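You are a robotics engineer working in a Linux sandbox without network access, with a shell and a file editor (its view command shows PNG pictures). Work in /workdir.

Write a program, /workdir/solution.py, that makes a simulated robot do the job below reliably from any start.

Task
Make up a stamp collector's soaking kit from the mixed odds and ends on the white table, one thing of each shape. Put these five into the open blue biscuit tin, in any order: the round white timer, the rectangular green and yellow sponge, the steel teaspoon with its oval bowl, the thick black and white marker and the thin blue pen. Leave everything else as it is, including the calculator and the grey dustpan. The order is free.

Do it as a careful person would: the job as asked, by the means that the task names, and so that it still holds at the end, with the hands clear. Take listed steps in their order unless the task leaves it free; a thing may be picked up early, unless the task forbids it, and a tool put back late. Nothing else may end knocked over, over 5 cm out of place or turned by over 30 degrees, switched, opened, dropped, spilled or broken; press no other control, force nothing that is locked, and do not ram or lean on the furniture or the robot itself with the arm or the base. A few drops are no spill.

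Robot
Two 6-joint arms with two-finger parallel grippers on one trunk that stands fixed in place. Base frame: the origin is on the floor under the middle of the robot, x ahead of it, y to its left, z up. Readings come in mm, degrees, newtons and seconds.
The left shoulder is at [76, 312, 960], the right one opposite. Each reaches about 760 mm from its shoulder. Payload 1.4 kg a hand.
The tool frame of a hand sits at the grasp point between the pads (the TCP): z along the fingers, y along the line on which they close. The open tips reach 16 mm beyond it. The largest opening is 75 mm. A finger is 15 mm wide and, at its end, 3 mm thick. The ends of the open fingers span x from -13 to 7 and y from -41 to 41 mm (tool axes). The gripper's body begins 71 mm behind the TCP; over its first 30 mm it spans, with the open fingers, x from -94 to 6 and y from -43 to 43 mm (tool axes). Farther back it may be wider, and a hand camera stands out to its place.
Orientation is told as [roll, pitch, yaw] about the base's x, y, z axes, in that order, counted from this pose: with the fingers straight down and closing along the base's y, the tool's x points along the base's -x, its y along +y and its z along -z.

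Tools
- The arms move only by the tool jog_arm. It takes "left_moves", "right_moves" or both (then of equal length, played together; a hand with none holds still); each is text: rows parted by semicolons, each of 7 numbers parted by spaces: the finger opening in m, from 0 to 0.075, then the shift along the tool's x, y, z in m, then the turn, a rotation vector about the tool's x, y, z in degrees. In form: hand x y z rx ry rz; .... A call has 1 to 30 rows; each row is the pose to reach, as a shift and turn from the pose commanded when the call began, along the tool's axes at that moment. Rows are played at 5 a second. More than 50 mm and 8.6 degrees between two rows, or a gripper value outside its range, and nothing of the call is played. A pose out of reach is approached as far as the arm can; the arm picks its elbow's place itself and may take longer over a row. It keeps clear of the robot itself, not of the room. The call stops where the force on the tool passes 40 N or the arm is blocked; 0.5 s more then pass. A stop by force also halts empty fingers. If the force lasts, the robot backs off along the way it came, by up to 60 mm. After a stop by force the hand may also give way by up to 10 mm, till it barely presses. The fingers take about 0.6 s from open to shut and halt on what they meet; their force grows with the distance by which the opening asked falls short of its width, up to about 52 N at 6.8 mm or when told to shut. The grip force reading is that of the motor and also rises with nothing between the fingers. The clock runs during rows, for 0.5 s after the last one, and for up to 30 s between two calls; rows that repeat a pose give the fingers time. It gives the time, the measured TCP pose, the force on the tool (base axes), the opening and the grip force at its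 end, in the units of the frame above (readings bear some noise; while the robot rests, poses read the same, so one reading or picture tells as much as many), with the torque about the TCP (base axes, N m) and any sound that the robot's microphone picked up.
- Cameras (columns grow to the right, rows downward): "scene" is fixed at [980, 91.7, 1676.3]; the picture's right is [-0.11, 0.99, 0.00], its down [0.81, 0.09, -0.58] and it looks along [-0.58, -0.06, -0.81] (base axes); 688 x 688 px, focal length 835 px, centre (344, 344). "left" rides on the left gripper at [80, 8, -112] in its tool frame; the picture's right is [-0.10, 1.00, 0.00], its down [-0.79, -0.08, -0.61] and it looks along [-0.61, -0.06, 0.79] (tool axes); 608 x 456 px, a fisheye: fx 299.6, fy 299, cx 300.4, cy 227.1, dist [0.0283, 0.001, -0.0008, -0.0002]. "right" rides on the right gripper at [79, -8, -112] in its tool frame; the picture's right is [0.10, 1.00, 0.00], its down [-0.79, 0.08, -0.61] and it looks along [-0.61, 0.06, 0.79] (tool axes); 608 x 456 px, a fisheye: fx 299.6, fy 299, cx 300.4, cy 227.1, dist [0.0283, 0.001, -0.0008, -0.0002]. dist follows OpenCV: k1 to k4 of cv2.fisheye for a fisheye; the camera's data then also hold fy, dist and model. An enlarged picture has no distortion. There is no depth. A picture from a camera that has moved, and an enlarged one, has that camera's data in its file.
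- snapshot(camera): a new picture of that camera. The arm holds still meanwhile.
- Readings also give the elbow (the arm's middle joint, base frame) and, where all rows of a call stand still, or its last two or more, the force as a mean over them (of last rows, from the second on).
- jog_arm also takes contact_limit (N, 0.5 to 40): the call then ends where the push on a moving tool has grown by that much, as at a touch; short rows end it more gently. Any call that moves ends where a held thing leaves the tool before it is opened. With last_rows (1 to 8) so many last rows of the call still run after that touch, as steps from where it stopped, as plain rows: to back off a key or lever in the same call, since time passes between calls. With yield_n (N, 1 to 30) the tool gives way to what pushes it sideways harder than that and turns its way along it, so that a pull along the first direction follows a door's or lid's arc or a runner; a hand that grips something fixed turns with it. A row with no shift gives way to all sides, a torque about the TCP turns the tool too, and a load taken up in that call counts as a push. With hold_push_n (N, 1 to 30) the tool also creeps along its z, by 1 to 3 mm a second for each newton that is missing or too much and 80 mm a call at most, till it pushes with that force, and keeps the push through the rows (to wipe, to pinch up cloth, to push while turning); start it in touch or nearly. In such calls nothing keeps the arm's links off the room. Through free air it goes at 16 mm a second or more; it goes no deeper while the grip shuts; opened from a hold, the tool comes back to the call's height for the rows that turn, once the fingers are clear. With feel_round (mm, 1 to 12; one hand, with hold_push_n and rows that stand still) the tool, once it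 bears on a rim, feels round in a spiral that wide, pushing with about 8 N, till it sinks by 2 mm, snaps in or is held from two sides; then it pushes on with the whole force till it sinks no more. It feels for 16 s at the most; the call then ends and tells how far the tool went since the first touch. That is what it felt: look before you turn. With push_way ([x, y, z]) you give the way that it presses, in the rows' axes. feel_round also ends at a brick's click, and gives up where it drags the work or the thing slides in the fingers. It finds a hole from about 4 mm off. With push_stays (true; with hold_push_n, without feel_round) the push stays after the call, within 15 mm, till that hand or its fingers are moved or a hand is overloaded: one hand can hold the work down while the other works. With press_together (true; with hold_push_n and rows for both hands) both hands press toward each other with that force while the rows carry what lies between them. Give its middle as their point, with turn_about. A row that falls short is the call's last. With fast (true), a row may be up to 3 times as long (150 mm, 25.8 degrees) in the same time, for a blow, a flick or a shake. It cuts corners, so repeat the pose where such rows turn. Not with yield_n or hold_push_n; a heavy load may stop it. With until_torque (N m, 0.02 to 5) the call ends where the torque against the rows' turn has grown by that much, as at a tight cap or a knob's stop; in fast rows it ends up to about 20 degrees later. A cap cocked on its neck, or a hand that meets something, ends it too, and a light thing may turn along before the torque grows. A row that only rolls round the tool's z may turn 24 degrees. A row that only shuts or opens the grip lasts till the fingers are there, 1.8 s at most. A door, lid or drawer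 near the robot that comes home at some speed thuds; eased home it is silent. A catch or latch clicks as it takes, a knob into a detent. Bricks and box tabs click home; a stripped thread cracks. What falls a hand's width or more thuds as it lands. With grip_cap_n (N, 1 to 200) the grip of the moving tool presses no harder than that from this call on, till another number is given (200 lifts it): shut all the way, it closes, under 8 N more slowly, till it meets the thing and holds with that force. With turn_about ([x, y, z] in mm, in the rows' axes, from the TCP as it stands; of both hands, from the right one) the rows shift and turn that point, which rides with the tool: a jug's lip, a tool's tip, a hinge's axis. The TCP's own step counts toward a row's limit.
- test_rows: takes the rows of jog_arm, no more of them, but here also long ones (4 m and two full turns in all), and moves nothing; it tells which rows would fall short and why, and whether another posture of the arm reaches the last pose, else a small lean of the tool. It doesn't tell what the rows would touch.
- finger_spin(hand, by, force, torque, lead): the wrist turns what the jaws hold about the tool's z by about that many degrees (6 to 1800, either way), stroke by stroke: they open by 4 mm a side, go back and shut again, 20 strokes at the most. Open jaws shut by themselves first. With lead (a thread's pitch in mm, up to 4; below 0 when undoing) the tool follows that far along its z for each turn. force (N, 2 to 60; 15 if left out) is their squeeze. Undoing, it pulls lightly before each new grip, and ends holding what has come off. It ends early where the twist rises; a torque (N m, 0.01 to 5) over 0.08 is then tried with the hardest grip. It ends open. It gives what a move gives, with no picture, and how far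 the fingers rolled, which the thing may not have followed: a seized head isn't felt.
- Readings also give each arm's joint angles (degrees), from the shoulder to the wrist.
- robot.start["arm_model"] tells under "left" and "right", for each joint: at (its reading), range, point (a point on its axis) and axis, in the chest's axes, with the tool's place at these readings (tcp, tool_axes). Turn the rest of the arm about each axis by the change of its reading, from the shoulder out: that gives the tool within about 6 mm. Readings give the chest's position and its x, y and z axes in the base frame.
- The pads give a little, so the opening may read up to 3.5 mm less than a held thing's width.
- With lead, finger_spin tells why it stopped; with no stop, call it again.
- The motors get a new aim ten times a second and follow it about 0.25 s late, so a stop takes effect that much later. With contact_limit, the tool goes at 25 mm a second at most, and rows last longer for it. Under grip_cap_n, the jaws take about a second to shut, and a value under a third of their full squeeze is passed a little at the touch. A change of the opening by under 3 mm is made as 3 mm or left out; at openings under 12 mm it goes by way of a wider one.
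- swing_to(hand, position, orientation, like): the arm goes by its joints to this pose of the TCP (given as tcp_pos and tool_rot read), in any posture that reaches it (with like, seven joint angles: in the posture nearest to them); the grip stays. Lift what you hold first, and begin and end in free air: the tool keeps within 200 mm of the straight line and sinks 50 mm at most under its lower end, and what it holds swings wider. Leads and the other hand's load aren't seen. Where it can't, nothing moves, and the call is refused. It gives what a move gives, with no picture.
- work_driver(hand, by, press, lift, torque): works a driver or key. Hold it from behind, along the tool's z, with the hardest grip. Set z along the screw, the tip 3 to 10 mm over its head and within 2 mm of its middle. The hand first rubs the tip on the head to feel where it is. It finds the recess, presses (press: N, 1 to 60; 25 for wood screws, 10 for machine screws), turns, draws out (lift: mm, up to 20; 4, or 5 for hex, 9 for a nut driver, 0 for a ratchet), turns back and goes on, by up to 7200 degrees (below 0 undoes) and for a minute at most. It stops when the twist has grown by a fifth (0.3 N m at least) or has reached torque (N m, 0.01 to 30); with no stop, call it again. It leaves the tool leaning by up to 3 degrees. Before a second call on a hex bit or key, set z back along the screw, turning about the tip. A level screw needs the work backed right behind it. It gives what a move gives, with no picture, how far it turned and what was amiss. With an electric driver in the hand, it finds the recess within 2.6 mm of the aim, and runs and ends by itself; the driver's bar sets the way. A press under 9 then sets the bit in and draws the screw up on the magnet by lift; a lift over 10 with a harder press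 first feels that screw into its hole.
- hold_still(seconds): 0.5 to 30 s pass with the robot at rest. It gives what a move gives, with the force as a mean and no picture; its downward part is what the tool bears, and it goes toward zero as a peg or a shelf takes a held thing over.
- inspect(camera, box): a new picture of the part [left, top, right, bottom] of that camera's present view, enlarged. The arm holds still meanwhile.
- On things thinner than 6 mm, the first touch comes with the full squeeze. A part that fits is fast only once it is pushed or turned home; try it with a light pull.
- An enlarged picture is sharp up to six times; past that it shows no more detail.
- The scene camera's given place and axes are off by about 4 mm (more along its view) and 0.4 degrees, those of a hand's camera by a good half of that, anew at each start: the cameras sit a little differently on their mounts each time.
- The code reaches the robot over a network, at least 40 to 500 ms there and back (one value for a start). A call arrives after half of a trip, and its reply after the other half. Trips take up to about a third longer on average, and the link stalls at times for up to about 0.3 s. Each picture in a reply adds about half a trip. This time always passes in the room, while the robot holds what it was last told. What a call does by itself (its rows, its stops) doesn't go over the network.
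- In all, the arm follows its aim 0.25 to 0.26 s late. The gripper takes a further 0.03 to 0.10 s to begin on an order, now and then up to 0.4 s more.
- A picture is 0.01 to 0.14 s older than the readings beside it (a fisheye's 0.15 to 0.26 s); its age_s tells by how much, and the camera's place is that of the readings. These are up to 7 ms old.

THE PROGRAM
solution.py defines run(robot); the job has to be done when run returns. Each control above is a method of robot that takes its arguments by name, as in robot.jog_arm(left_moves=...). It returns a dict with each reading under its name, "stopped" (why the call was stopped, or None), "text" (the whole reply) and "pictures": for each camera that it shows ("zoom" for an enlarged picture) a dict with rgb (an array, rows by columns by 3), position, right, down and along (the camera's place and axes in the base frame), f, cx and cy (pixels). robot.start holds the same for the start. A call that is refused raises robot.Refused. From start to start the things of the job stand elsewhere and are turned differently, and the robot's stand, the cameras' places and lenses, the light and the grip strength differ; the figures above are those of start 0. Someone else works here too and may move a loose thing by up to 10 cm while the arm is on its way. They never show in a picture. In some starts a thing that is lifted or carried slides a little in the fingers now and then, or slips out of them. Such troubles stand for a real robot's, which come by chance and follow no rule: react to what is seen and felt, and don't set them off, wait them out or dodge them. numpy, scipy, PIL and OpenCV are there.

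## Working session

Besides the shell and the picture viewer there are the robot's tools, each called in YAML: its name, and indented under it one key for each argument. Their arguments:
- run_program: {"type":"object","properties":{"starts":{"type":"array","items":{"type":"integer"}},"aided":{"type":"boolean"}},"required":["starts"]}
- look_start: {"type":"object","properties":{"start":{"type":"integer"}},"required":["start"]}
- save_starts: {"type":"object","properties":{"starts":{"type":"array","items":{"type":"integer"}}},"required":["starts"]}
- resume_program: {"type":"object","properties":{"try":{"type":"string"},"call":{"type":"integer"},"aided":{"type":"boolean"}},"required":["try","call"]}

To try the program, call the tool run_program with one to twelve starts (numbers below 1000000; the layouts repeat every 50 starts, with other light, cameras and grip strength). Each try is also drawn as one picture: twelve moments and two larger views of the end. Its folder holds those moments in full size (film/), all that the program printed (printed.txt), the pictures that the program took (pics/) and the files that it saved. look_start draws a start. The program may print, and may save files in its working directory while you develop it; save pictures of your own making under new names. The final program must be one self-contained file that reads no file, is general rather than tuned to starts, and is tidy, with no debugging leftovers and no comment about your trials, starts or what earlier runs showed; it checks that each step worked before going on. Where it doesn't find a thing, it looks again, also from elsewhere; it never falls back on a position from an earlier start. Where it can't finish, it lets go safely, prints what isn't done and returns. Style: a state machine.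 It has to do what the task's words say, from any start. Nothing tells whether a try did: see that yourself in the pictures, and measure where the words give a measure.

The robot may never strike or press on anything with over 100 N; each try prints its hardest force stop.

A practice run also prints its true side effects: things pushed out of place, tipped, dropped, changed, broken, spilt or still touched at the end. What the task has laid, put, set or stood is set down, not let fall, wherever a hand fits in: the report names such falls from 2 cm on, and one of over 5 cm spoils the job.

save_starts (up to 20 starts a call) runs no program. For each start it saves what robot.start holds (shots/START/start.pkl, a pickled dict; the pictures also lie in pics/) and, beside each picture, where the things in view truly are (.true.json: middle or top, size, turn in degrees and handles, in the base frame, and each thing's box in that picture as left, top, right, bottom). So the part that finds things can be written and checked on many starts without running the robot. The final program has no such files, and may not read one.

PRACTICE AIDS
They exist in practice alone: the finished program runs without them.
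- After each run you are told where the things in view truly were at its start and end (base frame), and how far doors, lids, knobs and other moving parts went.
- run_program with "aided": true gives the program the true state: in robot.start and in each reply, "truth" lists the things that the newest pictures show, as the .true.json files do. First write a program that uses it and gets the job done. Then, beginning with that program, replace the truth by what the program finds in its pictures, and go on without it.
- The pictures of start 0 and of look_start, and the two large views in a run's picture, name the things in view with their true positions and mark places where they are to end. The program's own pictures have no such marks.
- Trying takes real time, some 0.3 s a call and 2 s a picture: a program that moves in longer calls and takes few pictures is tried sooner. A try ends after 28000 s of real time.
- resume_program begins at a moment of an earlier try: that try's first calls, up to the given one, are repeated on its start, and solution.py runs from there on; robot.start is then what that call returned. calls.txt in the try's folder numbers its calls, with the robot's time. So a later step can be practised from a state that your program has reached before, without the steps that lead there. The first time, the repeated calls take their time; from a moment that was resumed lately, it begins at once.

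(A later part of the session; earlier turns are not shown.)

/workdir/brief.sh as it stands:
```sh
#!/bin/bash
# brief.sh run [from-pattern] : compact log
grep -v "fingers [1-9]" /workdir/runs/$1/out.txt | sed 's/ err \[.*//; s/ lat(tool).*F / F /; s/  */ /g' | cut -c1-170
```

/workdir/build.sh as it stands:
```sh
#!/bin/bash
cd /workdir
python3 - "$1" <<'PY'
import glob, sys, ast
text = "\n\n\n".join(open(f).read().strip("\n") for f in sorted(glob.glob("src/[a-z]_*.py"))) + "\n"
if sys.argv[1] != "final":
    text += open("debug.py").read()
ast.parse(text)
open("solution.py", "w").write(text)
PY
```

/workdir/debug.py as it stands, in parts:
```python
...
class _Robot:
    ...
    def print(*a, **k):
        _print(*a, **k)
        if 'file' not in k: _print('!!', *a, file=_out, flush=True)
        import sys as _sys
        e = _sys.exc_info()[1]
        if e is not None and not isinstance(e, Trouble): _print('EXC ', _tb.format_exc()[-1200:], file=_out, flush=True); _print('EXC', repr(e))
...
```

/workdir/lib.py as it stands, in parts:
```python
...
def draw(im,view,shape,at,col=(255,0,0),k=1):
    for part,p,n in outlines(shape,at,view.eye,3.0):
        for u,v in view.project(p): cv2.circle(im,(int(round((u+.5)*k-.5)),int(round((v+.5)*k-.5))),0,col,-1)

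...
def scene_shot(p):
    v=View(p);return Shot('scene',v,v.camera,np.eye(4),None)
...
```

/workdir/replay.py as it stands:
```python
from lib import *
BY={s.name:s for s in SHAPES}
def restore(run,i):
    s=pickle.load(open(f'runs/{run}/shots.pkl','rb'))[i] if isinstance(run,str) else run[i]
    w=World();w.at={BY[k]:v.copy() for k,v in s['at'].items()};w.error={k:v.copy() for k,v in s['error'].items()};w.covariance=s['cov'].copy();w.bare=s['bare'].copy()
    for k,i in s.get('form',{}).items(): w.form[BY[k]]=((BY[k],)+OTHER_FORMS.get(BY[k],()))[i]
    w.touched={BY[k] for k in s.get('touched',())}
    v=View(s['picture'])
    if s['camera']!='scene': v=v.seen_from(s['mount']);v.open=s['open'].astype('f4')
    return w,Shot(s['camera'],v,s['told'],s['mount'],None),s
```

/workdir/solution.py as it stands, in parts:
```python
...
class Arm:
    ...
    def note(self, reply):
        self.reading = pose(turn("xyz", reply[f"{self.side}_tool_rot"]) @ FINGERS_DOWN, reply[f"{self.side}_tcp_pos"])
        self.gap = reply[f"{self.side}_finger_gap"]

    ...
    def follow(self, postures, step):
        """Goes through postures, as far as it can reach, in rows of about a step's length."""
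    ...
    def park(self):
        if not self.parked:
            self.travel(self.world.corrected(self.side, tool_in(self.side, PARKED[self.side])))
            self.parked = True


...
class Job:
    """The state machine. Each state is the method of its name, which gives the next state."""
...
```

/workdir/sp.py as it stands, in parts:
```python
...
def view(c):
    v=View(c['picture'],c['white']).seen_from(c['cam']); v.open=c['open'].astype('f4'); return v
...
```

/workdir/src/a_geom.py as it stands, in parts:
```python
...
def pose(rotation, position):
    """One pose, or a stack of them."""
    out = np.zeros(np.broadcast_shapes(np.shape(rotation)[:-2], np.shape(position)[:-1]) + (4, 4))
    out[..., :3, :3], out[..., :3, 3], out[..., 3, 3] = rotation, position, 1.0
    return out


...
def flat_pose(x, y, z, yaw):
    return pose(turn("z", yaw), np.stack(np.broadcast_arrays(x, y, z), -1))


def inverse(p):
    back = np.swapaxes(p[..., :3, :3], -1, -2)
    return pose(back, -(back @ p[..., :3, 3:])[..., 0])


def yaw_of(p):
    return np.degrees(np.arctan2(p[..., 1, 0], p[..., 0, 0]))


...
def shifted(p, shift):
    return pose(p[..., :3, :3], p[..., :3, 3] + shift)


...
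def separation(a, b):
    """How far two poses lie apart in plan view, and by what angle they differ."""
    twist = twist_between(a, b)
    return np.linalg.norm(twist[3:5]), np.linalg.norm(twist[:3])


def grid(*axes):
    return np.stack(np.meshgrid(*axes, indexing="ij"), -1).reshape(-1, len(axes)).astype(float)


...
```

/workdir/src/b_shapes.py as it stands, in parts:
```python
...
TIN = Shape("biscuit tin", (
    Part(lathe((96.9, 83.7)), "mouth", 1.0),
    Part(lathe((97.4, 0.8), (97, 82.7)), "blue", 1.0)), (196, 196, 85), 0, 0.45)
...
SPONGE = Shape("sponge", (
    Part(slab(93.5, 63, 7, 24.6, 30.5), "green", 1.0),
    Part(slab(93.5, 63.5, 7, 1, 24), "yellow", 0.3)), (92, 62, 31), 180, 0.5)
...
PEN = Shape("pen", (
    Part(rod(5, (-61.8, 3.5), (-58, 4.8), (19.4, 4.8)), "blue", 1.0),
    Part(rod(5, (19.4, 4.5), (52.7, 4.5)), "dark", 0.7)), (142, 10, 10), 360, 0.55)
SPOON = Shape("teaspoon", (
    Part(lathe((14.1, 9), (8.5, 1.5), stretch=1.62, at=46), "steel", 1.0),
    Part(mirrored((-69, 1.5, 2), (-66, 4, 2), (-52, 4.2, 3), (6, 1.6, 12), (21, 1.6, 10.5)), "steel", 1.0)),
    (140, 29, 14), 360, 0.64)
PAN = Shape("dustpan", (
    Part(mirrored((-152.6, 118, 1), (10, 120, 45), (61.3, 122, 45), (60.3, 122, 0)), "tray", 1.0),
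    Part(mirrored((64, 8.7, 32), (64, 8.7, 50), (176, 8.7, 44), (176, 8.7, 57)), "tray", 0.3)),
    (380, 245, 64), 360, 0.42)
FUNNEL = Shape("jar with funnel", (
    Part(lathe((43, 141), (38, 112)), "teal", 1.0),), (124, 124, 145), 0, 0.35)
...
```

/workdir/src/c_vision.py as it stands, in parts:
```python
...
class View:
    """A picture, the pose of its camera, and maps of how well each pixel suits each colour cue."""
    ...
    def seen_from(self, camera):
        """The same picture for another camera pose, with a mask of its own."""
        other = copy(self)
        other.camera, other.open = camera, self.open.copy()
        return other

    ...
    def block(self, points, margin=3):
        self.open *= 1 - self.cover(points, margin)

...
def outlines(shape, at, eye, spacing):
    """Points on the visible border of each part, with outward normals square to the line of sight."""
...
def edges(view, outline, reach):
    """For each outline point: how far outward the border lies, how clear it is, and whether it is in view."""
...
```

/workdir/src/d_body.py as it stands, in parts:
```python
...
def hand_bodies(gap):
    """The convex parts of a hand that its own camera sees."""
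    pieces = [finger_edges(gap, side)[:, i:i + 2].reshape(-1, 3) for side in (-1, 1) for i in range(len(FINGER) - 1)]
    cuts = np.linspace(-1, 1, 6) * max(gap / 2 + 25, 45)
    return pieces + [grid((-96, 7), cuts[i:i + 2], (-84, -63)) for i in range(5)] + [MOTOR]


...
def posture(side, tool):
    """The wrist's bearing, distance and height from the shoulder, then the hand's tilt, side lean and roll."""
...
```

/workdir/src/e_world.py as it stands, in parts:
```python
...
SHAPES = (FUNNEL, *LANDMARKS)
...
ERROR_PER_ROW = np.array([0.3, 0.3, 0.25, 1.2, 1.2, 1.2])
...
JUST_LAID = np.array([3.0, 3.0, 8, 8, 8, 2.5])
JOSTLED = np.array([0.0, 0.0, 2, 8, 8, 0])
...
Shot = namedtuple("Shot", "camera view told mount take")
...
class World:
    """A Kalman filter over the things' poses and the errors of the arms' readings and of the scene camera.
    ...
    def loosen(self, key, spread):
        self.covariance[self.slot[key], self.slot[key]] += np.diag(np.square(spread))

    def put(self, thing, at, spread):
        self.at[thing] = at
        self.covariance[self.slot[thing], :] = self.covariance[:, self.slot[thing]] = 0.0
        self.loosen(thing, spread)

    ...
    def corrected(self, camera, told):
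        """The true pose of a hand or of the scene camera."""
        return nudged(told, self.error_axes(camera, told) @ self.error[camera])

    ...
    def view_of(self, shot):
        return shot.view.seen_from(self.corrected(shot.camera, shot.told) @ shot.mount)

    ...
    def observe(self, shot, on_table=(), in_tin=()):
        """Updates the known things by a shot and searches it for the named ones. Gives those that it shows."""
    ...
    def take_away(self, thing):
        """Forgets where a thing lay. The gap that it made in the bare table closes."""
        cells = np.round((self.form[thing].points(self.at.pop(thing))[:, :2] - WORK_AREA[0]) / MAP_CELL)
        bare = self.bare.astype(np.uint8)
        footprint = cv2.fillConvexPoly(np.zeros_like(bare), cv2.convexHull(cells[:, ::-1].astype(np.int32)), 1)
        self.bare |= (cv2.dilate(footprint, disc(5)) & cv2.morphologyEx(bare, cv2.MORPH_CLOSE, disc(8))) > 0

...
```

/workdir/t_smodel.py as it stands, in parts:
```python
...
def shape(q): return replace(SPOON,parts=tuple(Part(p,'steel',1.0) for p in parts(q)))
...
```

View /workdir/pics/m.png

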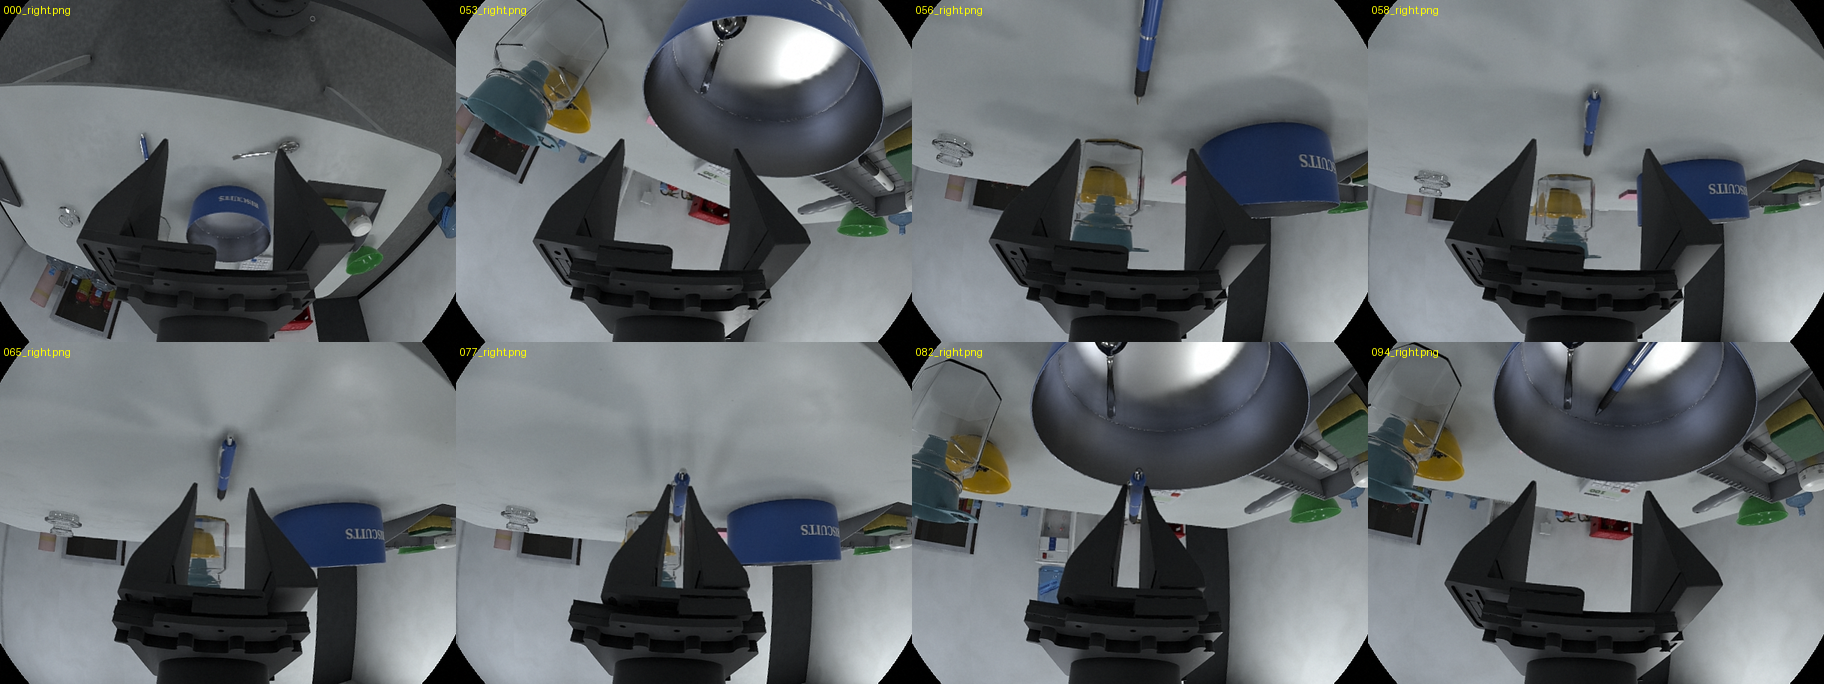

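```bash
cd /workdir && ./brief.sh 063_start830 | sed -n 1,75p; cat runs/061_start830/pics/056_right.json; sed -n 30,60p lib.py
```

```text
[0] SURVEY teaspoon
 reloc biscuit tin [ 651. -118. 750.] was None 0.91/1.0 
 reloc sponge [586. 120. 751.] was None 0.98/1.0 
 reloc timer [608. 225. 751.] was None 0.96/1.0 
 reloc marker [671. 166. 750.] was None 0.99/1.0 
 reloc pen [ 521. -314. 750.] was None 0.91/0.7 
 reloc dustpan [676. 169. 752.] was None 0.64/1.0 
 look#0 scene -jar 0.59/0.3 +bisc0.91/1.0 +spon0.99/1.0 +time0.97/1.0 +mark0.99/1.0 +pen0.91/0.7 +dust0.64/1.0
 reloc teaspoon [451. -67. 750.] was None 0.81/0.8 
 look#1 right +bisc0.92/0.7 +spon0.98/0.3 +pen1.00/0.4 +teas0.81/0.8
 look#2 left -jar 0.24/0.8
 travel miss [ 0.2 -0.2 0.4 3.4 -0.2 -1.9] goal post [ -6. 417. 229. 24. 2. -1.] slack 40 now [ -6. 414. 231. 24. 2. -1.] J [-5.7, 27.2, 0.0, 61.9, 67.1, 87.8, 0.8]
 reloc jar with funnel [ 733. -329. 750.] was None 0.53/1.0 
 look#3 right +bisc0.86/1.0 +spon0.95/1.0 +pen0.96/0.8 +teas0.74/1.0 +jar 0.54/1.0
[2] CHOOSE teaspoon
 grip teaspoon right cost 1.3 TIN xyz [449. -67. 766.] post [ -10. -33. -108.] slack 30 bank 0 open 34 standoff 0
[2] APPROACH teaspoon
 travel miss [-0.8 0.2 -0.3 -2.3 -0.4 -7.2] goal post [ 37. 454. 16. -4. -31. -106.] slack 30 now [ 36. 454. 24. -3. -30. -105.] J [36.4, 48.6, 0.0, 73.0, 61.9, 120.4, 10
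 look#4 right +bisc0.79/0.7 +pen0.96/0.7 +teas0.96/0.9
[4] AIM teaspoon
 lower 1/0 7/11 8/8 5/4 3/4 5/3 -> left -1.9 F [4.3, 4.2, 0.3] at [445. -68. 787.]
 look#5 right +bisc0.89/0.6 +pen0.98/0.4 +teas0.88/1.0
[11] GRIP teaspoon
 lower 8/8 5/5 4/4 5/4 0/3 0/3 -> left -1.2 F [0.8, 0.0, 2.8] at [447. -66. 765.]
 fingers 0.0 -> 5.1 force 31.6 moved [-2.5 -2.1 -0.6]
[18] LIFT teaspoon
 held [-0. 1. 0.9 -0.3 0.7 0.2] match 0.88 shown 0.49 n 9 gap 5.1
 look#6 right +bisc0.85/0.9 +pen0.93/0.5
[21] CARRY teaspoon
 travel miss [-0.3 0.6 -0.1 -2.2 -0.8 -4.4] goal post [ 16. 545. 76. 40. -6. 4.] slack 16 now [ 16. 546. 80. 40. -6. 4.] J [16.2, 58.7, 0.0, 45.3, 35.5, 95.8, -4.4]
 held [-0.1 -0.1 -0. -0.2 0.1 1. ] match 0.79 shown 0.47 n 9 gap 5.1
 look#7 right +bisc0.82/0.6 +spon0.76/0.5 +mark0.86/0.8 +dust0.66/0.6
 place cost 1.5 fall 1 [ 2. -42. 0.] xyz [ 655. -160. 772.] post [35. -7. 6.] slack 32
[24] SET_DOWN teaspoon
 lower 1/0 16/16 16/16 17/16 12/16 16/16 10/10 6/5 5/4 2/4 0/4 2/4 -> left -1.2 F [3.2, 1.1, 2.3] at [ 658. -160. 771.]
[37] VERIFY teaspoon
 look#8 right +bisc0.74/0.8 +spon0.77/0.5 +time0.92/0.3 +mark0.83/0.9 +dust0.64/0.6 +teas0.93/0.8
[41] CHOOSE teaspoon
 grip pen right cost 0.4 TIN xyz [ 502. -318. 766.] post [34. 4. 6.] slack 166 bank 0 open 34 standoff 0
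[41] APPROACH pen
 travel miss [-0.1 -0.9 -0. 0. 0.9 -5.6] goal post [ -3. 382. 18. 39. 6. 6.] slack 166 now [ -3. 384. 24. 38. 6. 6.] J [-3.5, 26.7, 0.0, 114.5, 1.0, 84.1, -5.7]
 look#9 right +bisc0.88/0.6 +spon0.54/0.6 -mark0.31/0.4 +pen0.97/1.0
[43] AIM pen
 lower 3/12 9/10 8/7 4/4 4/4 2/2 -> left 0.0 F [1.7, -0.7, 2.1] at [ 502. -319. 785.]
 look#10 right +bisc0.93/0.7 +spon0.63/0.6 -mark0.13/0.4 +pen0.94/1.0
[50] GRIP pen
 lower 8/8 5/5 4/4 3/4 0/4 0/4 -> left -0.8 F [-7.1, 0.1, 7.0] at [ 501. -317. 766.]
 fingers 0.0 -> 9.0 force 33.7 moved [ 2. -1.5 0.1]
[57] LIFT pen
 held [ 0.1 1.1 0.2 0.9 -0.1 0.2] match 0.91 shown 0.57 n 9 gap 8.7
 look#11 right +bisc0.86/0.9 +spon0.55/0.6 -mark0.31/0.4
[60] CARRY pen
 travel miss [ 0.1 0.6 -0. -2.8 -0.2 -6.9] goal post [ 15. 542. 87. 40. 2. 1.] slack 16 now [ 15. 543. 93. 40. 2. 1.] J [15.3, 57.9, 0.0, 43.8, 38.2, 87.9, -1.3]
 held [ 0.1 1.3 0.1 -0. -0.1 -0.3] match 0.86 shown 0.54 n 9 gap 8.7
 look#12 right +bisc0.86/0.5 +spon0.81/0.8 +time0.91/0.5 +mark0.90/0.9 +dust0.70/0.6 +teas0.94/0.8
 place cost 1.2 fall 0 [ -2. -14. 0.] xyz [ 639. -134. 771.] post [36. 1. 1.] slack 42
[63] SET_DOWN pen
 lower 22/0 9/16 5/16 12/16 13/16 19/16 12/13 8/9 4/5 3/4 6/4 1/4 0/4 -> left -1.0 F [3.1, 0.0, 0.8] at [ 641. -132. 770.]
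[77] VERIFY pen
 look#13 right +bisc0.83/0.6 +spon0.83/1.0 +time0.91/0.6 +mark0.87/1.0 +pen0.91/0.8 +dust0.71/0.7 +teas0.91/0.8
[81] CHOOSE pen
 travel miss [ 0.2 1. -0.4 -1.7 -1.1 -4.1] goal post [-40. 300. 230. 10. -0. -0.] slack 36 now [-40. 298. 234. 11. 1. 0.] J [-39.9, 3.4, 0.0, 90.5, 75.3, 89.5, -0.1]
 grip sponge left cost 1.4 RELAY xyz [581. 125. 779.] post [ 12. -26. -73.] slack 17 bank 4 open 75 standoff 0
[82] APPROACH sponge
 travel miss [-0.3 0.2 -0.5 0.8 -2.9 -6.1] goal post [-15. 527. 36. 12. -26. -73.] slack 9 now [-15. 525. 42. 12. -25. -73.] J [14.8, 64.0, 0.0, 40.2, 64.0, 64.5, -72.8]
 look#14 left +bisc0.50/0.6 +spon0.81/0.3 -time0.90/0.4 +mark0.95/0.4 +dust0.93/0.3
[84] AIM sponge
 lower -2/0 14/4 -> left -7.1 F [16.0, -3.4, -0.9] at [581. 125. 805.]
 look#15 left +bisc0.66/0.4 +spon0.92/0.8 +time1.00/0.4 +mark0.84/0.6 +dust0.92/0.4
 look#16 left +bisc0.66/0.4 +spon0.92/0.8 +time1.00/0.4 +mark0.84/0.6 +dust0.91/0.4
[89] GRIP sponge
 lower 7/14 5/11 8/9 6/6 2/4 7/4 -> left 0.2 F [1.7, -0.3, 0.8] at [582. 125. 780.]
 fingers 0.0 -> 51.3 force 4.0 moved [ 1. -0.9 -1.7]
[96] LIFT sponge
 held [ 1.1 -2.4 -2.4 2.7 0.5 4.4] match 0.74 shown 0.80 n 11 gap 48.0
{"position": [390.7, -332.6, 857.2], "right": [-0.1613, 0.9853, -0.0566], "down": [0.2434, 0.0953, 0.9652], "along": [0.9564, 0.1419, -0.2552], "f": 299.6, "cx": 300.4, "cy": 227.1, "fy": 299.0, "dist": [0.0283, 0.001, -0.0008, -0.0002], "model": "fisheye", "age_s": 0.209}def read_pose(reply, side):
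    return pose(turn("xyz", reply[f"{side}_tool_rot"]) @ FINGERS_DOWN, reply[f"{side}_tcp_pos"])
def hand_shot0(st,h,pic=None,off=None):
    v=View(pic or st['pictures'][h]);rd=read_pose(st,h);m=inverse(rd)@v.camera;g=st[h+'_finger_gap']
    if off is None: off=finger_offset(v.seen_from(m),g)
    m=shifted(m,-off);v=v.seen_from(m)
    for b in hand_bodies(g): v.block(b)
    return Shot(h,v,rd,m,None)
def scene_shot(p):
    v=View(p);return Shot('scene',v,v.camera,np.eye(4),None)
def body(s,at): return s.points(at)
```

```bash
cd /workdir && cat > t_830.py <<'EOF'
from replay import *
from PIL import Image
S=pickle.load(open('runs/063_start830/shots.pkl','rb'))
w,shot,s=restore(S,9)
told_mount=inverse(s['told'])@View(s['picture']).camera
def load(n):
    p=json.load(open(f'runs/061_start830/pics/{n}_right.json')); p['rgb']=np.array(Image.open(f'runs/061_start830/pics/{n}_right.png').convert('RGB')); return p
print('pen before', w.at[PEN][:3,3], yaw_of(w.at[PEN]), 'sd', np.sqrt(np.diag(w.covariance)[w.slot[PEN]]))
print('063 told', s['told'][:3,3])
ims=[]
for n,gap in (('056',75),('058',75),('065',34)):
    v=View(load(n)); told=v.camera@inverse(told_mount); v=v.seen_from(s['mount'])
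    for b in hand_bodies(gap): v.block(b)
    sh=Shot('right',v,told,s['mount'],None)
    seen=w.observe(sh,[PEN])
    print(n,'told',told[:3,3],posture('right',told),[t.name for t in seen],'pen',w.at[PEN][:3,3],yaw_of(w.at[PEN]),'tool',w.corrected('right',told)[:3,3],'err',w.error['right'])
    im=v.picture['rgb'].copy(); vv=w.view_of(sh)
    for t in (PEN,TIN): draw(im,vv,t,w.at[t],(0,255,0))
    ims.append(im); w.loosen('right',ERROR_PER_ROW*2)
Image.fromarray(np.hstack(ims)).save('pics/m.png')
EOF
python3 t_830.py
```

```text
pen before [ 506.4 -318.1  750.1] 4.285613358742525 sd [1.  0.6 0.7 3.3 3.1 0.9]
063 told [ 511.4 -314.3  826.4]
056 told [ 520.7 -314.   817.4] [ -2.9 394.8  16.2  37.3   4.8   6.1] ['pen', 'sponge'] pen [ 438.2 -331.7  749.6] -171.37830476875322 tool [ 507.8 -319.8  809.5] err [ -3.5   9.9   4.2 -12.5  -6.5  -7.9]
058 told [ 447.3 -326.3  819.9] [ -7.1 317.2  15.6  39.1   9.6   7.8] ['biscuit tin', 'timer', 'pen', 'dustpan', 'sponge'] pen [ 513.9 -321.6  749.8] 4.399941744635111 tool [ 440.3 -329.4  811.2] err [-1.5  4.2 -0.6 -6.6 -3.9 -8.7]
065 told [ 454.7 -326.3  810.4] [ -7.  319.    3.4  41.2   9.5   7.5] ['biscuit tin', 'timer', 'pen', 'dustpan', 'sponge'] pen [ 510.6 -318.1  749. ] 4.638125500643645 tool [ 451.2 -326.5  798. ] err [ -1.    4.4  -0.4  -3.5  -0.6 -12.4]
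```

View /workdir/pics/m.png

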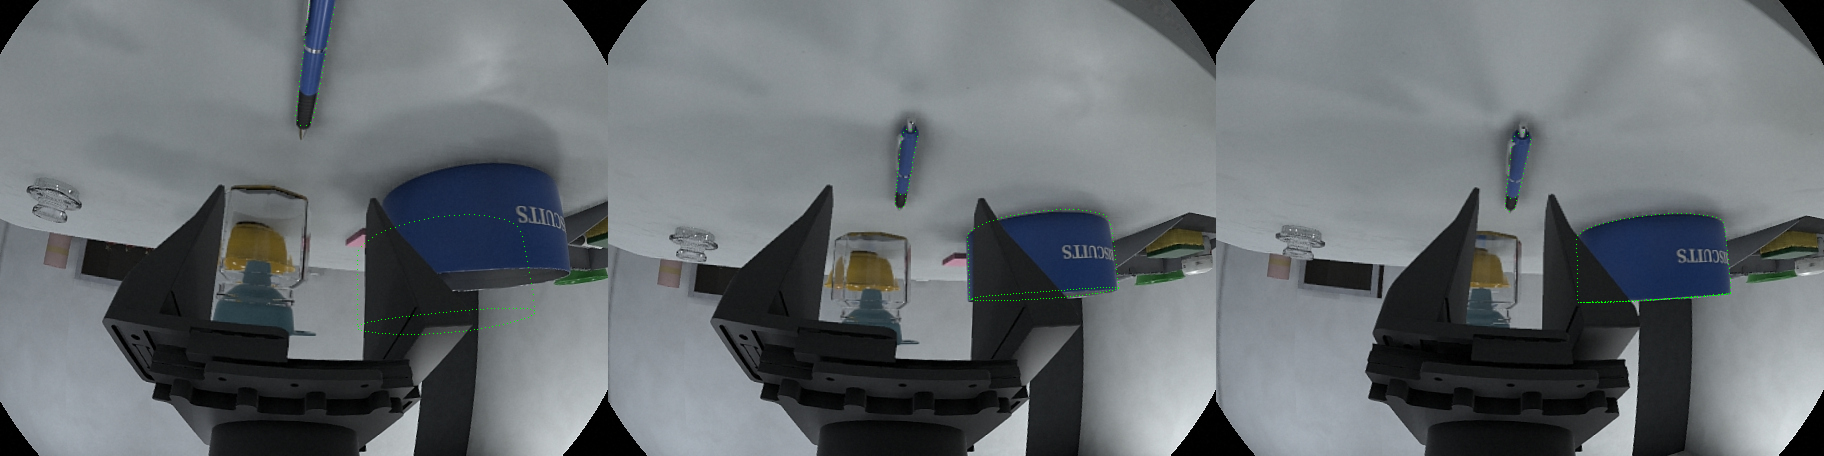

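```bash
cd /workdir && cat > t_830.py <<'EOF'
from replay import *
from PIL import Image
import sys
S=pickle.load(open('runs/063_start830/shots.pkl','rb'))
s=S[9]; told_mount=inverse(s['told'])@View(s['picture']).camera; mount=s['mount']
def load(n,c='right'):
    p=json.load(open(f'runs/061_start830/pics/{n}_{c}.json')); p['rgb']=np.array(Image.open(f'runs/061_start830/pics/{n}_{c}.png').convert('RGB')); return p
def shot(n,gap):
    v=View(load(n)); told=v.camera@inverse(told_mount); v=v.seen_from(mount)
    for b in hand_bodies(gap): v.block(b)
    return Shot('right',v,told,mount,None)
import lib
fits=[]; fit0=lib.fit
def fit(view,shape,guess,spread):
    r=fit0(view,shape,guess,spread); fits.append((shape.name,guess[:3,3].round(),round(yaw_of(guess)),'->',r.pose[:3,3].round(),round(yaw_of(r.pose)),round(r.match,2),round(r.shown,2),round(r.merit,2))); return r
lib.fit=fit
w=World()
w.observe(scene_shot(load('000','scene')),[t for t in SHAPES if t is not SPOON])
last=None; ims=[]
for n,gap,want,inside,extra in (('000',75,[SPOON],[],0),('003',75,[FUNNEL],[],0),('006',75,[SPOON],[],0),('014',34,[SPOON],[],0),('027',5,[],[],50),('031',5,[TIN],[],100),('053',75,[],[SPOON],200),('056',75,[PEN],[],100),('058',75,[PEN],[],0),('065',34,[PEN],[],0)):
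    sh=shot(n,gap)
    if last is not None: w.loosen('right',ERROR_PER_ROW*np.sqrt((np.linalg.norm((sh.told-last)[:3,3])+extra+separation(sh.told,last)[1]*5)/30))
    last=sh.told
    if n=='027': w.take_away(SPOON)
    if n=='053': w.put(SPOON,flat_pose(666,-158,754,-166),JUST_LAID)
    if n=='056': w.loosen(PAN,JOSTLED)
    fits.clear()
    seen=w.observe(sh,want,inside)
    print(n,[t.name for t in seen],'pen',w.at[PEN][:3,3],round(yaw_of(w.at[PEN])),'tin',w.at[TIN][:2,3],'err',w.error['right'])
    if n>='056':
        for f in fits:
            if f[0] in('pen','biscuit tin','sponge'): print('    ',*f)
        im=sh.view.picture['rgb'].copy(); vv=w.view_of(sh)
        for t in (PEN,TIN,SPONGE): draw(im,vv,t,w.at[t],(0,255,0))
        ims.append(im)
Image.fromarray(np.hstack(ims)).save('pics/m.png')
EOF
python3 t_830.py
```

```text
000 ['teaspoon', 'biscuit tin', 'sponge', 'pen'] pen [ 514.  -313.9  749.7] 5 tin [ 651.  -116.9] err [-2.5  4.   0.3  1.1 -2.  -1. ]
003 ['biscuit tin', 'teaspoon', 'jar with funnel', 'pen', 'sponge'] pen [ 512.7 -316.7  749.6] 4 tin [ 649.9 -119.2] err [-2.   4.5 -0.1 -1.8  3.5 -3.5]
006 ['biscuit tin', 'teaspoon', 'pen'] pen [ 508.  -316.8  749.8] 4 tin [ 645.3 -119.3] err [-1.7  4.5  0.3 -5.5 -9.7 -2.1]
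014 ['biscuit tin', 'teaspoon', 'pen'] pen [ 507.4 -316.7  750. ] 4 tin [ 644.4 -119.1] err [ -1.8   4.6   0.3  -5.7 -10.8  -1.4]
027 ['biscuit tin', 'pen'] pen [ 507.4 -316.6  750. ] 4 tin [ 644.5 -119. ] err [-1.5  4.6  0.3 -5.5 -9.8 -2.2]
031 ['dustpan', 'marker', 'biscuit tin', 'sponge'] pen [ 507.6 -317.   750. ] 4 tin [ 645.1 -119.5] err [ -1.5   4.7  -0.2  -8.4  -2.7 -11.7]
053 ['biscuit tin', 'teaspoon', 'dustpan', 'marker', 'sponge'] pen [ 508.7 -315.7  750.1] 4 tin [ 645.7 -117.9] err [ -1.4   4.8  -0.5 -14.6  -4.3 -11.9]Traceback (most recent call last):
  File "/workdir/t_830.py", line 28, in <module>
    seen=w.observe(sh,want,inside)
  File "/workdir/src/e_world.py", line 271, in observe
    if any(self.search(shot, thing, area, inside) for area, inside in searches):
       ~~~^^^^^^^^^^^^^^^^^^^^^^^^^^^^^^^^^^^^^^^^^^^^^^^^^^^^^^^^^^^^^^^^^^^^^
  File "/workdir/src/e_world.py", line 271, in <genexpr>
    if any(self.search(shot, thing, area, inside) for area, inside in searches):
           ~~~~~~~~~~~^^^^^^^^^^^^^^^^^^^^^^^^^^^
  File "/workdir/src/e_world.py", line 251, in search
    source = shot.take(self.view_of(shot).box_around(form.points(sighting.pose)), shot.view.white)
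TypeError: 'NoneType' object is not callable
```

View /workdir/pics/m.png

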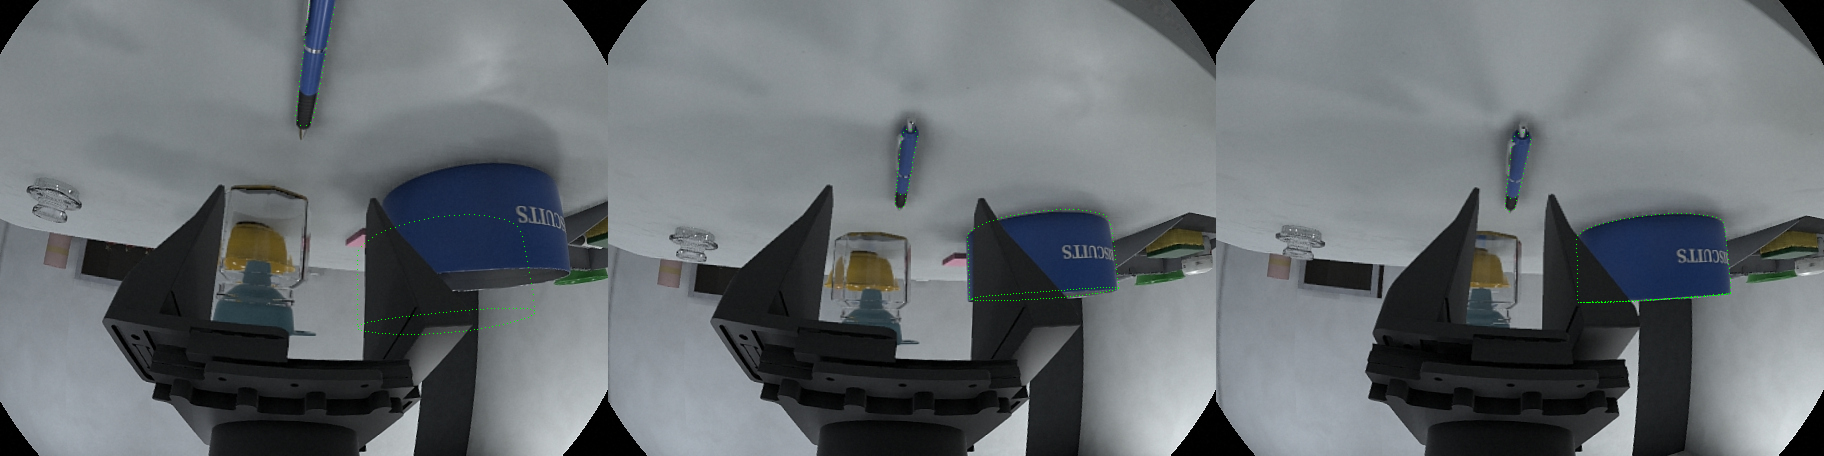

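```bash
cd /workdir && sed -n 36,47p runs/061_start830/calls.txt | tr '\n' ';'; echo; cat > t_830b.py <<'EOF'
from replay import *
from PIL import Image
from scipy.optimize import minimize
S=pickle.load(open('runs/063_start830/shots.pkl','rb'))
w,_,s=restore(S,10); told_mount=inverse(s['told'])@View(s['picture']).camera; mount=s['mount']
def load(n,c='right'):
    p=json.load(open(f'runs/061_start830/pics/{n}_{c}.json')); p['rgb']=np.array(Image.open(f'runs/061_start830/pics/{n}_{c}.png').convert('RGB')); return p
ims=[]
for n in ('056','058'):
    v=View(load(n)); told=v.camera@inverse(told_mount); v=v.seen_from(mount)
    for b in hand_bodies(75): v.block(b)
    tool=w.corrected('right',told); res=[]
    for d in grid(range(-20,61,8),range(-16,17,8),range(-8,57,8)):
        vv=v.seen_from(shifted(tool,d)@mount); sc=0
        for t in (TIN,PEN):
            for o in outlines(t,w.at[t],vv.eye,6.0):
                g,st,seen=edges(vv,o,7.0); sc+=(st*seen*np.exp(-(g/5)**2)).mean()
        res.append((sc,d))
    res.sort(key=lambda r:-r[0]); print(n,load(n)['age_s'],[(round(a,2),b) for a,b in res[:3]], 'at zero', [round(a,2) for a,b in res if not abs(b-[4,0,0]).any()])
    im=v.picture['rgb'].copy()
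    for d,col in ((np.zeros(3),(255,0,0)),(res[0][1],(0,255,0))):
        vv=v.seen_from(shifted(tool,d)@mount)
        for t in (TIN,PEN): draw(im,vv,t,w.at[t],col)
    ims.append(im)
Image.fromarray(np.hstack(ims)).save('pics/m.png')
EOF
python3 t_830b.py
```

```text
36 58.0 s jog_arm;37 58.9 s jog_arm;38 60.1 s jog_arm;39 61.4 s jog_arm;40 63.4 s jog_arm;41 65.2 s jog_arm;42 66.7 s jog_arm;43 67.0 s snapshot;44 74.1 s jog_arm;45 74.3 s snapshot;46 76.3 s jog_arm;47 76.6 s snapshot;
056 0.209 [(np.float64(2.22), array([28.,  0., 16.])), (np.float64(2.17), array([20.,  0., 24.])), (np.float64(1.91), array([36.,  0., 16.]))] at zero [np.float64(0.47)]
058 0.204 [(np.float64(2.18), array([-4.,  0.,  0.])), (np.float64(1.93), array([-20.,   0.,   8.])), (np.float64(1.84), array([4., 0., 0.]))] at zero [np.float64(1.84)]
```

View /workdir/pics/m.png

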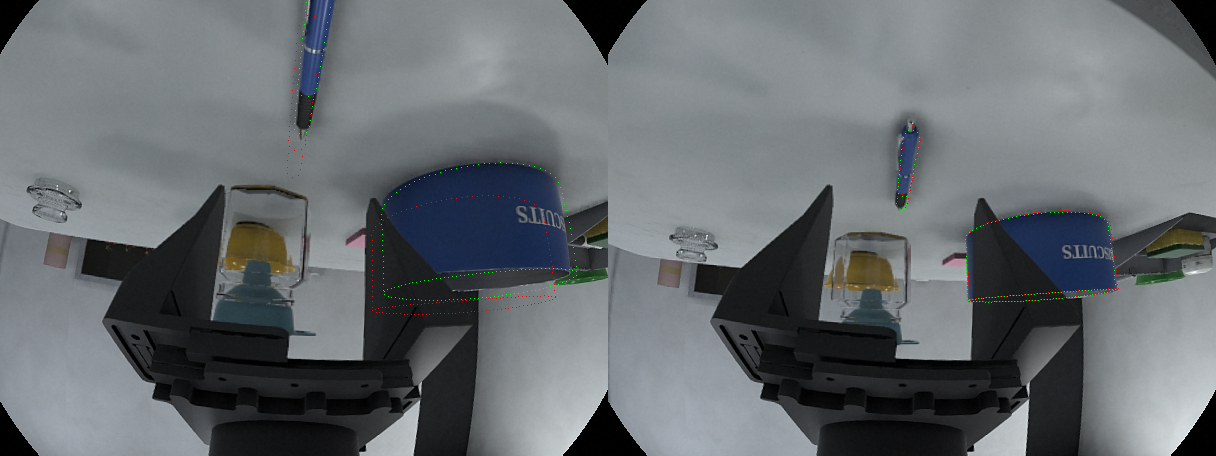

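```bash
cd /workdir && cat > t_830c.py <<'EOF'
from replay import *
from PIL import Image
import lib
S=pickle.load(open('runs/063_start830/shots.pkl','rb'))
s=S[10]; told_mount=inverse(s['told'])@View(s['picture']).camera; mount=s['mount']
def load(n,c='right'):
    p=json.load(open(f'runs/061_start830/pics/{n}_{c}.json')); p['rgb']=np.array(Image.open(f'runs/061_start830/pics/{n}_{c}.png').convert('RGB')); return p
def shot(n,gap):
    v=View(load(n)); told=v.camera@inverse(told_mount); v=v.seen_from(mount)
    for b in hand_bodies(gap): v.block(b)
    sh=Shot('right',v,told,mount,None)
    return sh._replace(take=lambda *a: sh)
fits=[]; fit0=lib.fit
def fit(view,shape,guess,spread):
    r=fit0(view,shape,guess,spread); fits.append((shape.name,round(r.pose[0,3]),round(yaw_of(r.pose)),round(r.match,2),round(r.shown,2))); return r
lib.fit=fit
for dx in (-70,-60,-50,-40,-30,-20,20,40,60):
    w,_,_=restore(S,10); w.put(PEN,shifted(w.at[PEN],[dx,dx*.08,0]),np.array([1,1,1,3,3,1.]))
    out=[]
    for n,g in (('058',75),('065',34)):
        w.loosen('right',ERROR_PER_ROW*1.5); fits.clear(); seen=w.observe(shot(n,g),[PEN])
        out.append((n,PEN in seen,round(w.at[PEN][0,3]),round(yaw_of(w.at[PEN])),max((f[3:] for f in fits if f[0]=='pen'))))
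    print(dx,*out)
EOF
python3 t_830c.py | sed 's/np.float64//g'
```

```text
-70 ('058', True, 505, 4, ((0.94), 1.0)) ('065', True, 506, 5, ((0.92), 1.0))
-60 ('058', True, 507, 4, ((0.94), 1.0)) ('065', True, 508, 5, ((0.91), 1.0))
-50 ('058', True, 506, 4, ((0.94), 1.0)) ('065', True, 507, 5, ((0.91), 1.0))
-40 ('058', True, 505, 4, ((0.9), 1.0)) ('065', True, 506, 5, ((0.92), 1.0))
-30 ('058', True, 484, 4, ((0.92), 1.0)) ('065', True, 485, 4, ((0.9), 1.0))
-20 ('058', True, 491, 4, ((0.94), 1.0)) ('065', True, 492, 4, ((0.88), 1.0))
20 ('058', True, 521, 5, ((0.95), 1.0)) ('065', True, 521, 5, ((0.9), 1.0))
40 ('058', True, 513, 4, ((0.91), 1.0)) ('065', True, 510, 5, ((0.91), 1.0))
60 ('058', True, 507, 4, ((0.94), 1.0)) ('065', True, 507, 5, ((0.91), 1.0))
```

```bash
cd /workdir && ./build.sh final && cat >> solution.py <<'EOF'


def run(robot):
    job = Job(robot); arm = job.arm
    def grey(r): return cv2.cvtColor(r["pictures"]["right"]["rgb"], cv2.COLOR_RGB2GRAY)
    def flow(a, b):
        p = cv2.goodFeaturesToTrack(b[:190], 60, 0.05, 8)
        q, ok, _ = cv2.calcOpticalFlowPyrLK(b, a, p, None, winSize=(25, 25), maxLevel=4)
        return float(np.percentile(np.linalg.norm(q - p, axis=2)[ok > 0], 60))
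    spots = [(15, 480, 170, 35), (-3, 380, 110, 38), (30, 400, 170, 25), (5, 330, 120, 25)]
    for wait in (0, 0.5, 0, 0.5):
        out = []
        for s in spots:
            arm.follow(np.array([[*s, 0.0, 0.0]]), 38.0)
            end = arm.reading
            if wait: robot.hold_still(seconds=wait)
            a = robot.snapshot(camera="right"); arm.note(a); first = arm.reading
            robot.hold_still(seconds=1.5)
            b = robot.snapshot(camera="right"); arm.note(b)
            out.append("%.1f px (age %.2f; crept %.1f, %.1f mm)" % (flow(grey(a), grey(b)), a["pictures"]["right"]["age_s"], np.linalg.norm((first - end)[:3, 3]), np.linalg.norm((arm.reading - first)[:3, 3])))
        print("wait", wait, *out, sep=" | ")
    arm.park()
EOF
```

```text
(no output)
```

run_program:
  starts: [830,755,815,840]
  aided: true

```text
start 830: the program crashed; ended at 3 s after 2 calls; force stops 0; side effects: none; picture: runs/064_start830/film.png
truly, at the start (base frame, mm): kitchen timer middle [604.0, 230.0, 771.0], turned -90.0 degrees; biscuit tin top [648.0, -115.0, 754.0], turned -97.0 degrees; sponge middle [587.0, 125.0, 770.0]; marker pen middle [664.0, 170.0, 763.0], turned -90.0 degrees; teaspoon middle [449.0, -68.0, 757.0], turned 114.0 degrees; pen middle [512.0, -315.0, 755.0], turned 5.0 degrees; biscuit tin middle [648.0, -115.0, 792.0], turned -97.0 degrees
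truly, at the end (base frame, mm): kitchen timer middle [604.0, 230.0, 771.0], turned -90.0 degrees; biscuit tin top [648.0, -115.0, 754.0], turned -97.0 degrees; sponge middle [587.0, 125.0, 770.0]; marker pen middle [664.0, 170.0, 763.0], turned -90.0 degrees; teaspoon middle [449.0, -68.0, 757.0], turned 114.0 degrees; pen middle [512.0, -315.0, 755.0], turned 5.0 degrees; biscuit tin middle [648.0, -115.0, 792.0], turned -97.0 degrees; funnel middle [727.0, -320.0, 856.0], turned -90.0 degrees; glass jar middle [727.0, -324.0, 806.0], turned -95.0 degrees; sticky notes middle [820.0, -150.0, 755.0], turned -90.0 degrees; bowl middle [852.0, -335.0, 779.0], turned -90.0 degrees; dustpan middle [682.0, 170.0, 782.0], turned 180.0 degrees; calculator middle [894.0, 0.0, 760.0], turned -90.0 degrees; dial middle [604.0, 230.0, 802.0], turned to 0.0 degrees (shut 0.0, open 355.0)
truly, parts that move: dial turns from 0 (shut) to 355 (open) degrees: 0 at the start, 0 to 0 on the way, 0 at the end
Traceback (most recent call last):
  File "solution.py", line 1705, in run
    a = robot.snapshot(camera="right"); arm.note(a); first = arm.reading
                                        ~~~~~~~~^^^
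  File "solution.py", line 1153, in note
    self.reading = pose(turn("xyz", reply[f"{self.side}_tool_rot"]) @ FINGERS_DOWN, reply[f"{self.side}_tcp_pos"])
                                    ~~~~~^^^^^^^^^^^^^^^^^^^^^^^^^
KeyError: 'right_tool_rot'

start 755: the program crashed; ended at 3 s after 2 calls; force stops 0; side effects: none; picture: runs/064_start755/film.png
truly, at the start (base frame, mm): kitchen timer middle [590.0, 186.0, 771.0], turned -90.0 degrees; biscuit tin top [683.0, -128.0, 754.0], turned 94.0 degrees; sponge middle [573.0, 81.0, 770.0]; marker pen middle [650.0, 126.0, 763.0], turned -90.0 degrees; teaspoon middle [463.0, -66.0, 757.0], turned 7.0 degrees; pen middle [528.0, -442.0, 755.0], turned 101.0 degrees
truly, at the end (base frame, mm): kitchen timer middle [590.0, 186.0, 771.0], turned -90.0 degrees; biscuit tin top [683.0, -128.0, 754.0], turned 94.0 degrees; sponge middle [573.0, 81.0, 770.0]; marker pen middle [650.0, 126.0, 763.0], turned -90.0 degrees; teaspoon middle [463.0, -66.0, 757.0], turned 7.0 degrees; pen middle [528.0, -442.0, 755.0], turned 101.0 degrees; biscuit tin middle [683.0, -128.0, 792.0], turned 94.0 degrees; funnel middle [777.0, -320.0, 856.0], turned -90.0 degrees; glass jar middle [777.0, -324.0, 806.0], turned -95.0 degrees; dustpan middle [668.0, 126.0, 782.0], turned 180.0 degrees; sticky notes middle [870.0, -150.0, 755.0], turned -90.0 degrees; dial middle [590.0, 186.0, 802.0], turned to 0.0 degrees (shut 0.0, open 355.0); calculator middle [880.0, -44.0, 760.0], turned -90.0 degrees; bowl middle [902.0, -335.0, 779.0], turned -90.0 degrees
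truly, parts that move: dial turns from 0 (shut) to 355 (open) degrees: 0 at the start, 0 to 0 on the way, 0 at the end
Traceback (most recent call last):
  File "solution.py", line 1705, in run
    a = robot.snapshot(camera="right"); arm.note(a); first = arm.reading
                                        ~~~~~~~~^^^
  File "solution.py", line 1153, in note
    self.reading = pose(turn("xyz", reply[f"{self.side}_tool_rot"]) @ FINGERS_DOWN, reply[f"{self.side}_tcp_pos"])
                                    ~~~~~^^^^^^^^^^^^^^^^^^^^^^^^^
KeyError: 'right_tool_rot'

start 815: the program crashed; ended at 3 s after 2 calls; force stops 0; side effects: none; picture: runs/064_start815/film.png
truly, at the start (base frame, mm): kitchen timer middle [512.0, 180.0, 771.0], turned -90.0 degrees; biscuit tin top [591.0, -186.0, 754.0], turned -84.0 degrees; sponge middle [495.0, 75.0, 770.0]; marker pen middle [572.0, 120.0, 763.0], turned -90.0 degrees; teaspoon middle [387.0, -96.0, 757.0], turned -96.0 degrees; pen middle [450.0, -460.0, 755.0], turned -35.0 degrees; biscuit tin middle [591.0, -186.0, 792.0], turned -84.0 degrees; dial middle [512.0, 180.0, 802.0], turned to 0.0 degrees (shut 0.0, open 355.0)
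truly, at the end (base frame, mm): kitchen timer middle [512.0, 180.0, 771.0], turned -90.0 degrees; biscuit tin top [591.0, -186.0, 754.0], turned -84.0 degrees; sponge middle [495.0, 75.0, 770.0]; marker pen middle [572.0, 120.0, 763.0], turned -90.0 degrees; teaspoon middle [387.0, -96.0, 757.0], turned -96.0 degrees; pen middle [450.0, -460.0, 755.0], turned -35.0 degrees; biscuit tin middle [591.0, -186.0, 792.0], turned -84.0 degrees; funnel middle [727.0, -370.0, 856.0], turned -90.0 degrees; glass jar middle [727.0, -374.0, 806.0], turned -95.0 degrees; sticky notes middle [820.0, -200.0, 755.0], turned -90.0 degrees; calculator middle [802.0, -50.0, 760.0], turned -90.0 degrees; dustpan middle [590.0, 120.0, 782.0], turned 180.0 degrees; dial middle [512.0, 180.0, 802.0], turned to 0.0 degrees (shut 0.0, open 355.0); bowl middle [852.0, -385.0, 779.0], turned -90.0 degrees
truly, parts that move: dial turns from 0 (shut) to 355 (open) degrees: 0 at the start, 0 to 0 on the way, 0 at the end
Traceback (most recent call last):
  File "solution.py", line 1705, in run
    a = robot.snapshot(camera="right"); arm.note(a); first = arm.reading
                                        ~~~~~~~~^^^
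  File "solution.py", line 1153, in note
    self.reading = pose(turn("xyz", reply[f"{self.side}_tool_rot"]) @ FINGERS_DOWN, reply[f"{self.side}_tcp_pos"])
                                    ~~~~~^^^^^^^^^^^^^^^^^^^^^^^^^
KeyError: 'right_tool_rot'

start 840: the program crashed; ended at 4 s after 2 calls; force stops 0; side effects: none; picture: runs/064_start840/film.png
truly, at the start (base frame, mm): kitchen timer middle [554.0, 180.0, 771.0], turned -90.0 degrees; biscuit tin top [590.0, -141.0, 754.0], turned -8.0 degrees; sponge middle [537.0, 75.0, 770.0]; marker pen middle [614.0, 120.0, 763.0], turned -90.0 degrees; teaspoon middle [366.0, -27.0, 757.0], turned 114.0 degrees; pen middle [401.0, -247.0, 755.0], turned 106.0 degrees; biscuit tin middle [590.0, -141.0, 792.0], turned -8.0 degrees
truly, at the end (base frame, mm): kitchen timer middle [554.0, 180.0, 771.0], turned -90.0 degrees; biscuit tin top [590.0, -141.0, 754.0], turned -8.0 degrees; sponge middle [537.0, 75.0, 770.0]; marker pen middle [614.0, 120.0, 763.0], turned -90.0 degrees; teaspoon middle [366.0, -27.0, 757.0], turned 114.0 degrees; pen middle [401.0, -247.0, 755.0], turned 106.0 degrees; biscuit tin middle [590.0, -141.0, 792.0], turned -8.0 degrees; funnel middle [677.0, -370.0, 856.0], turned -90.0 degrees; sticky notes middle [770.0, -200.0, 755.0], turned -90.0 degrees; glass jar middle [677.0, -374.0, 806.0], turned -95.0 degrees; dustpan middle [632.0, 120.0, 782.0], turned 180.0 degrees; calculator middle [844.0, -50.0, 760.0], turned -90.0 degrees; bowl middle [802.0, -385.0, 779.0], turned -90.0 degrees; dial middle [554.0, 180.0, 802.0], turned to 0.0 degrees (shut 0.0, open 355.0)
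truly, parts that move: dial turns from 0 (shut) to 355 (open) degrees: 0 at the start, 0 to 0 on the way, 0 at the end
Traceback (most recent call last):
  File "solution.py", line 1705, in run
    a = robot.snapshot(camera="right"); arm.note(a); first = arm.reading
                                        ~~~~~~~~^^^
  File "solution.py", line 1153, in note
    self.reading = pose(turn("xyz", reply[f"{self.side}_tool_rot"]) @ FINGERS_DOWN, reply[f"{self.side}_tcp_pos"])
                                    ~~~~~^^^^^^^^^^^^^^^^^^^^^^^^^
KeyError: 'right_tool_rot'
```

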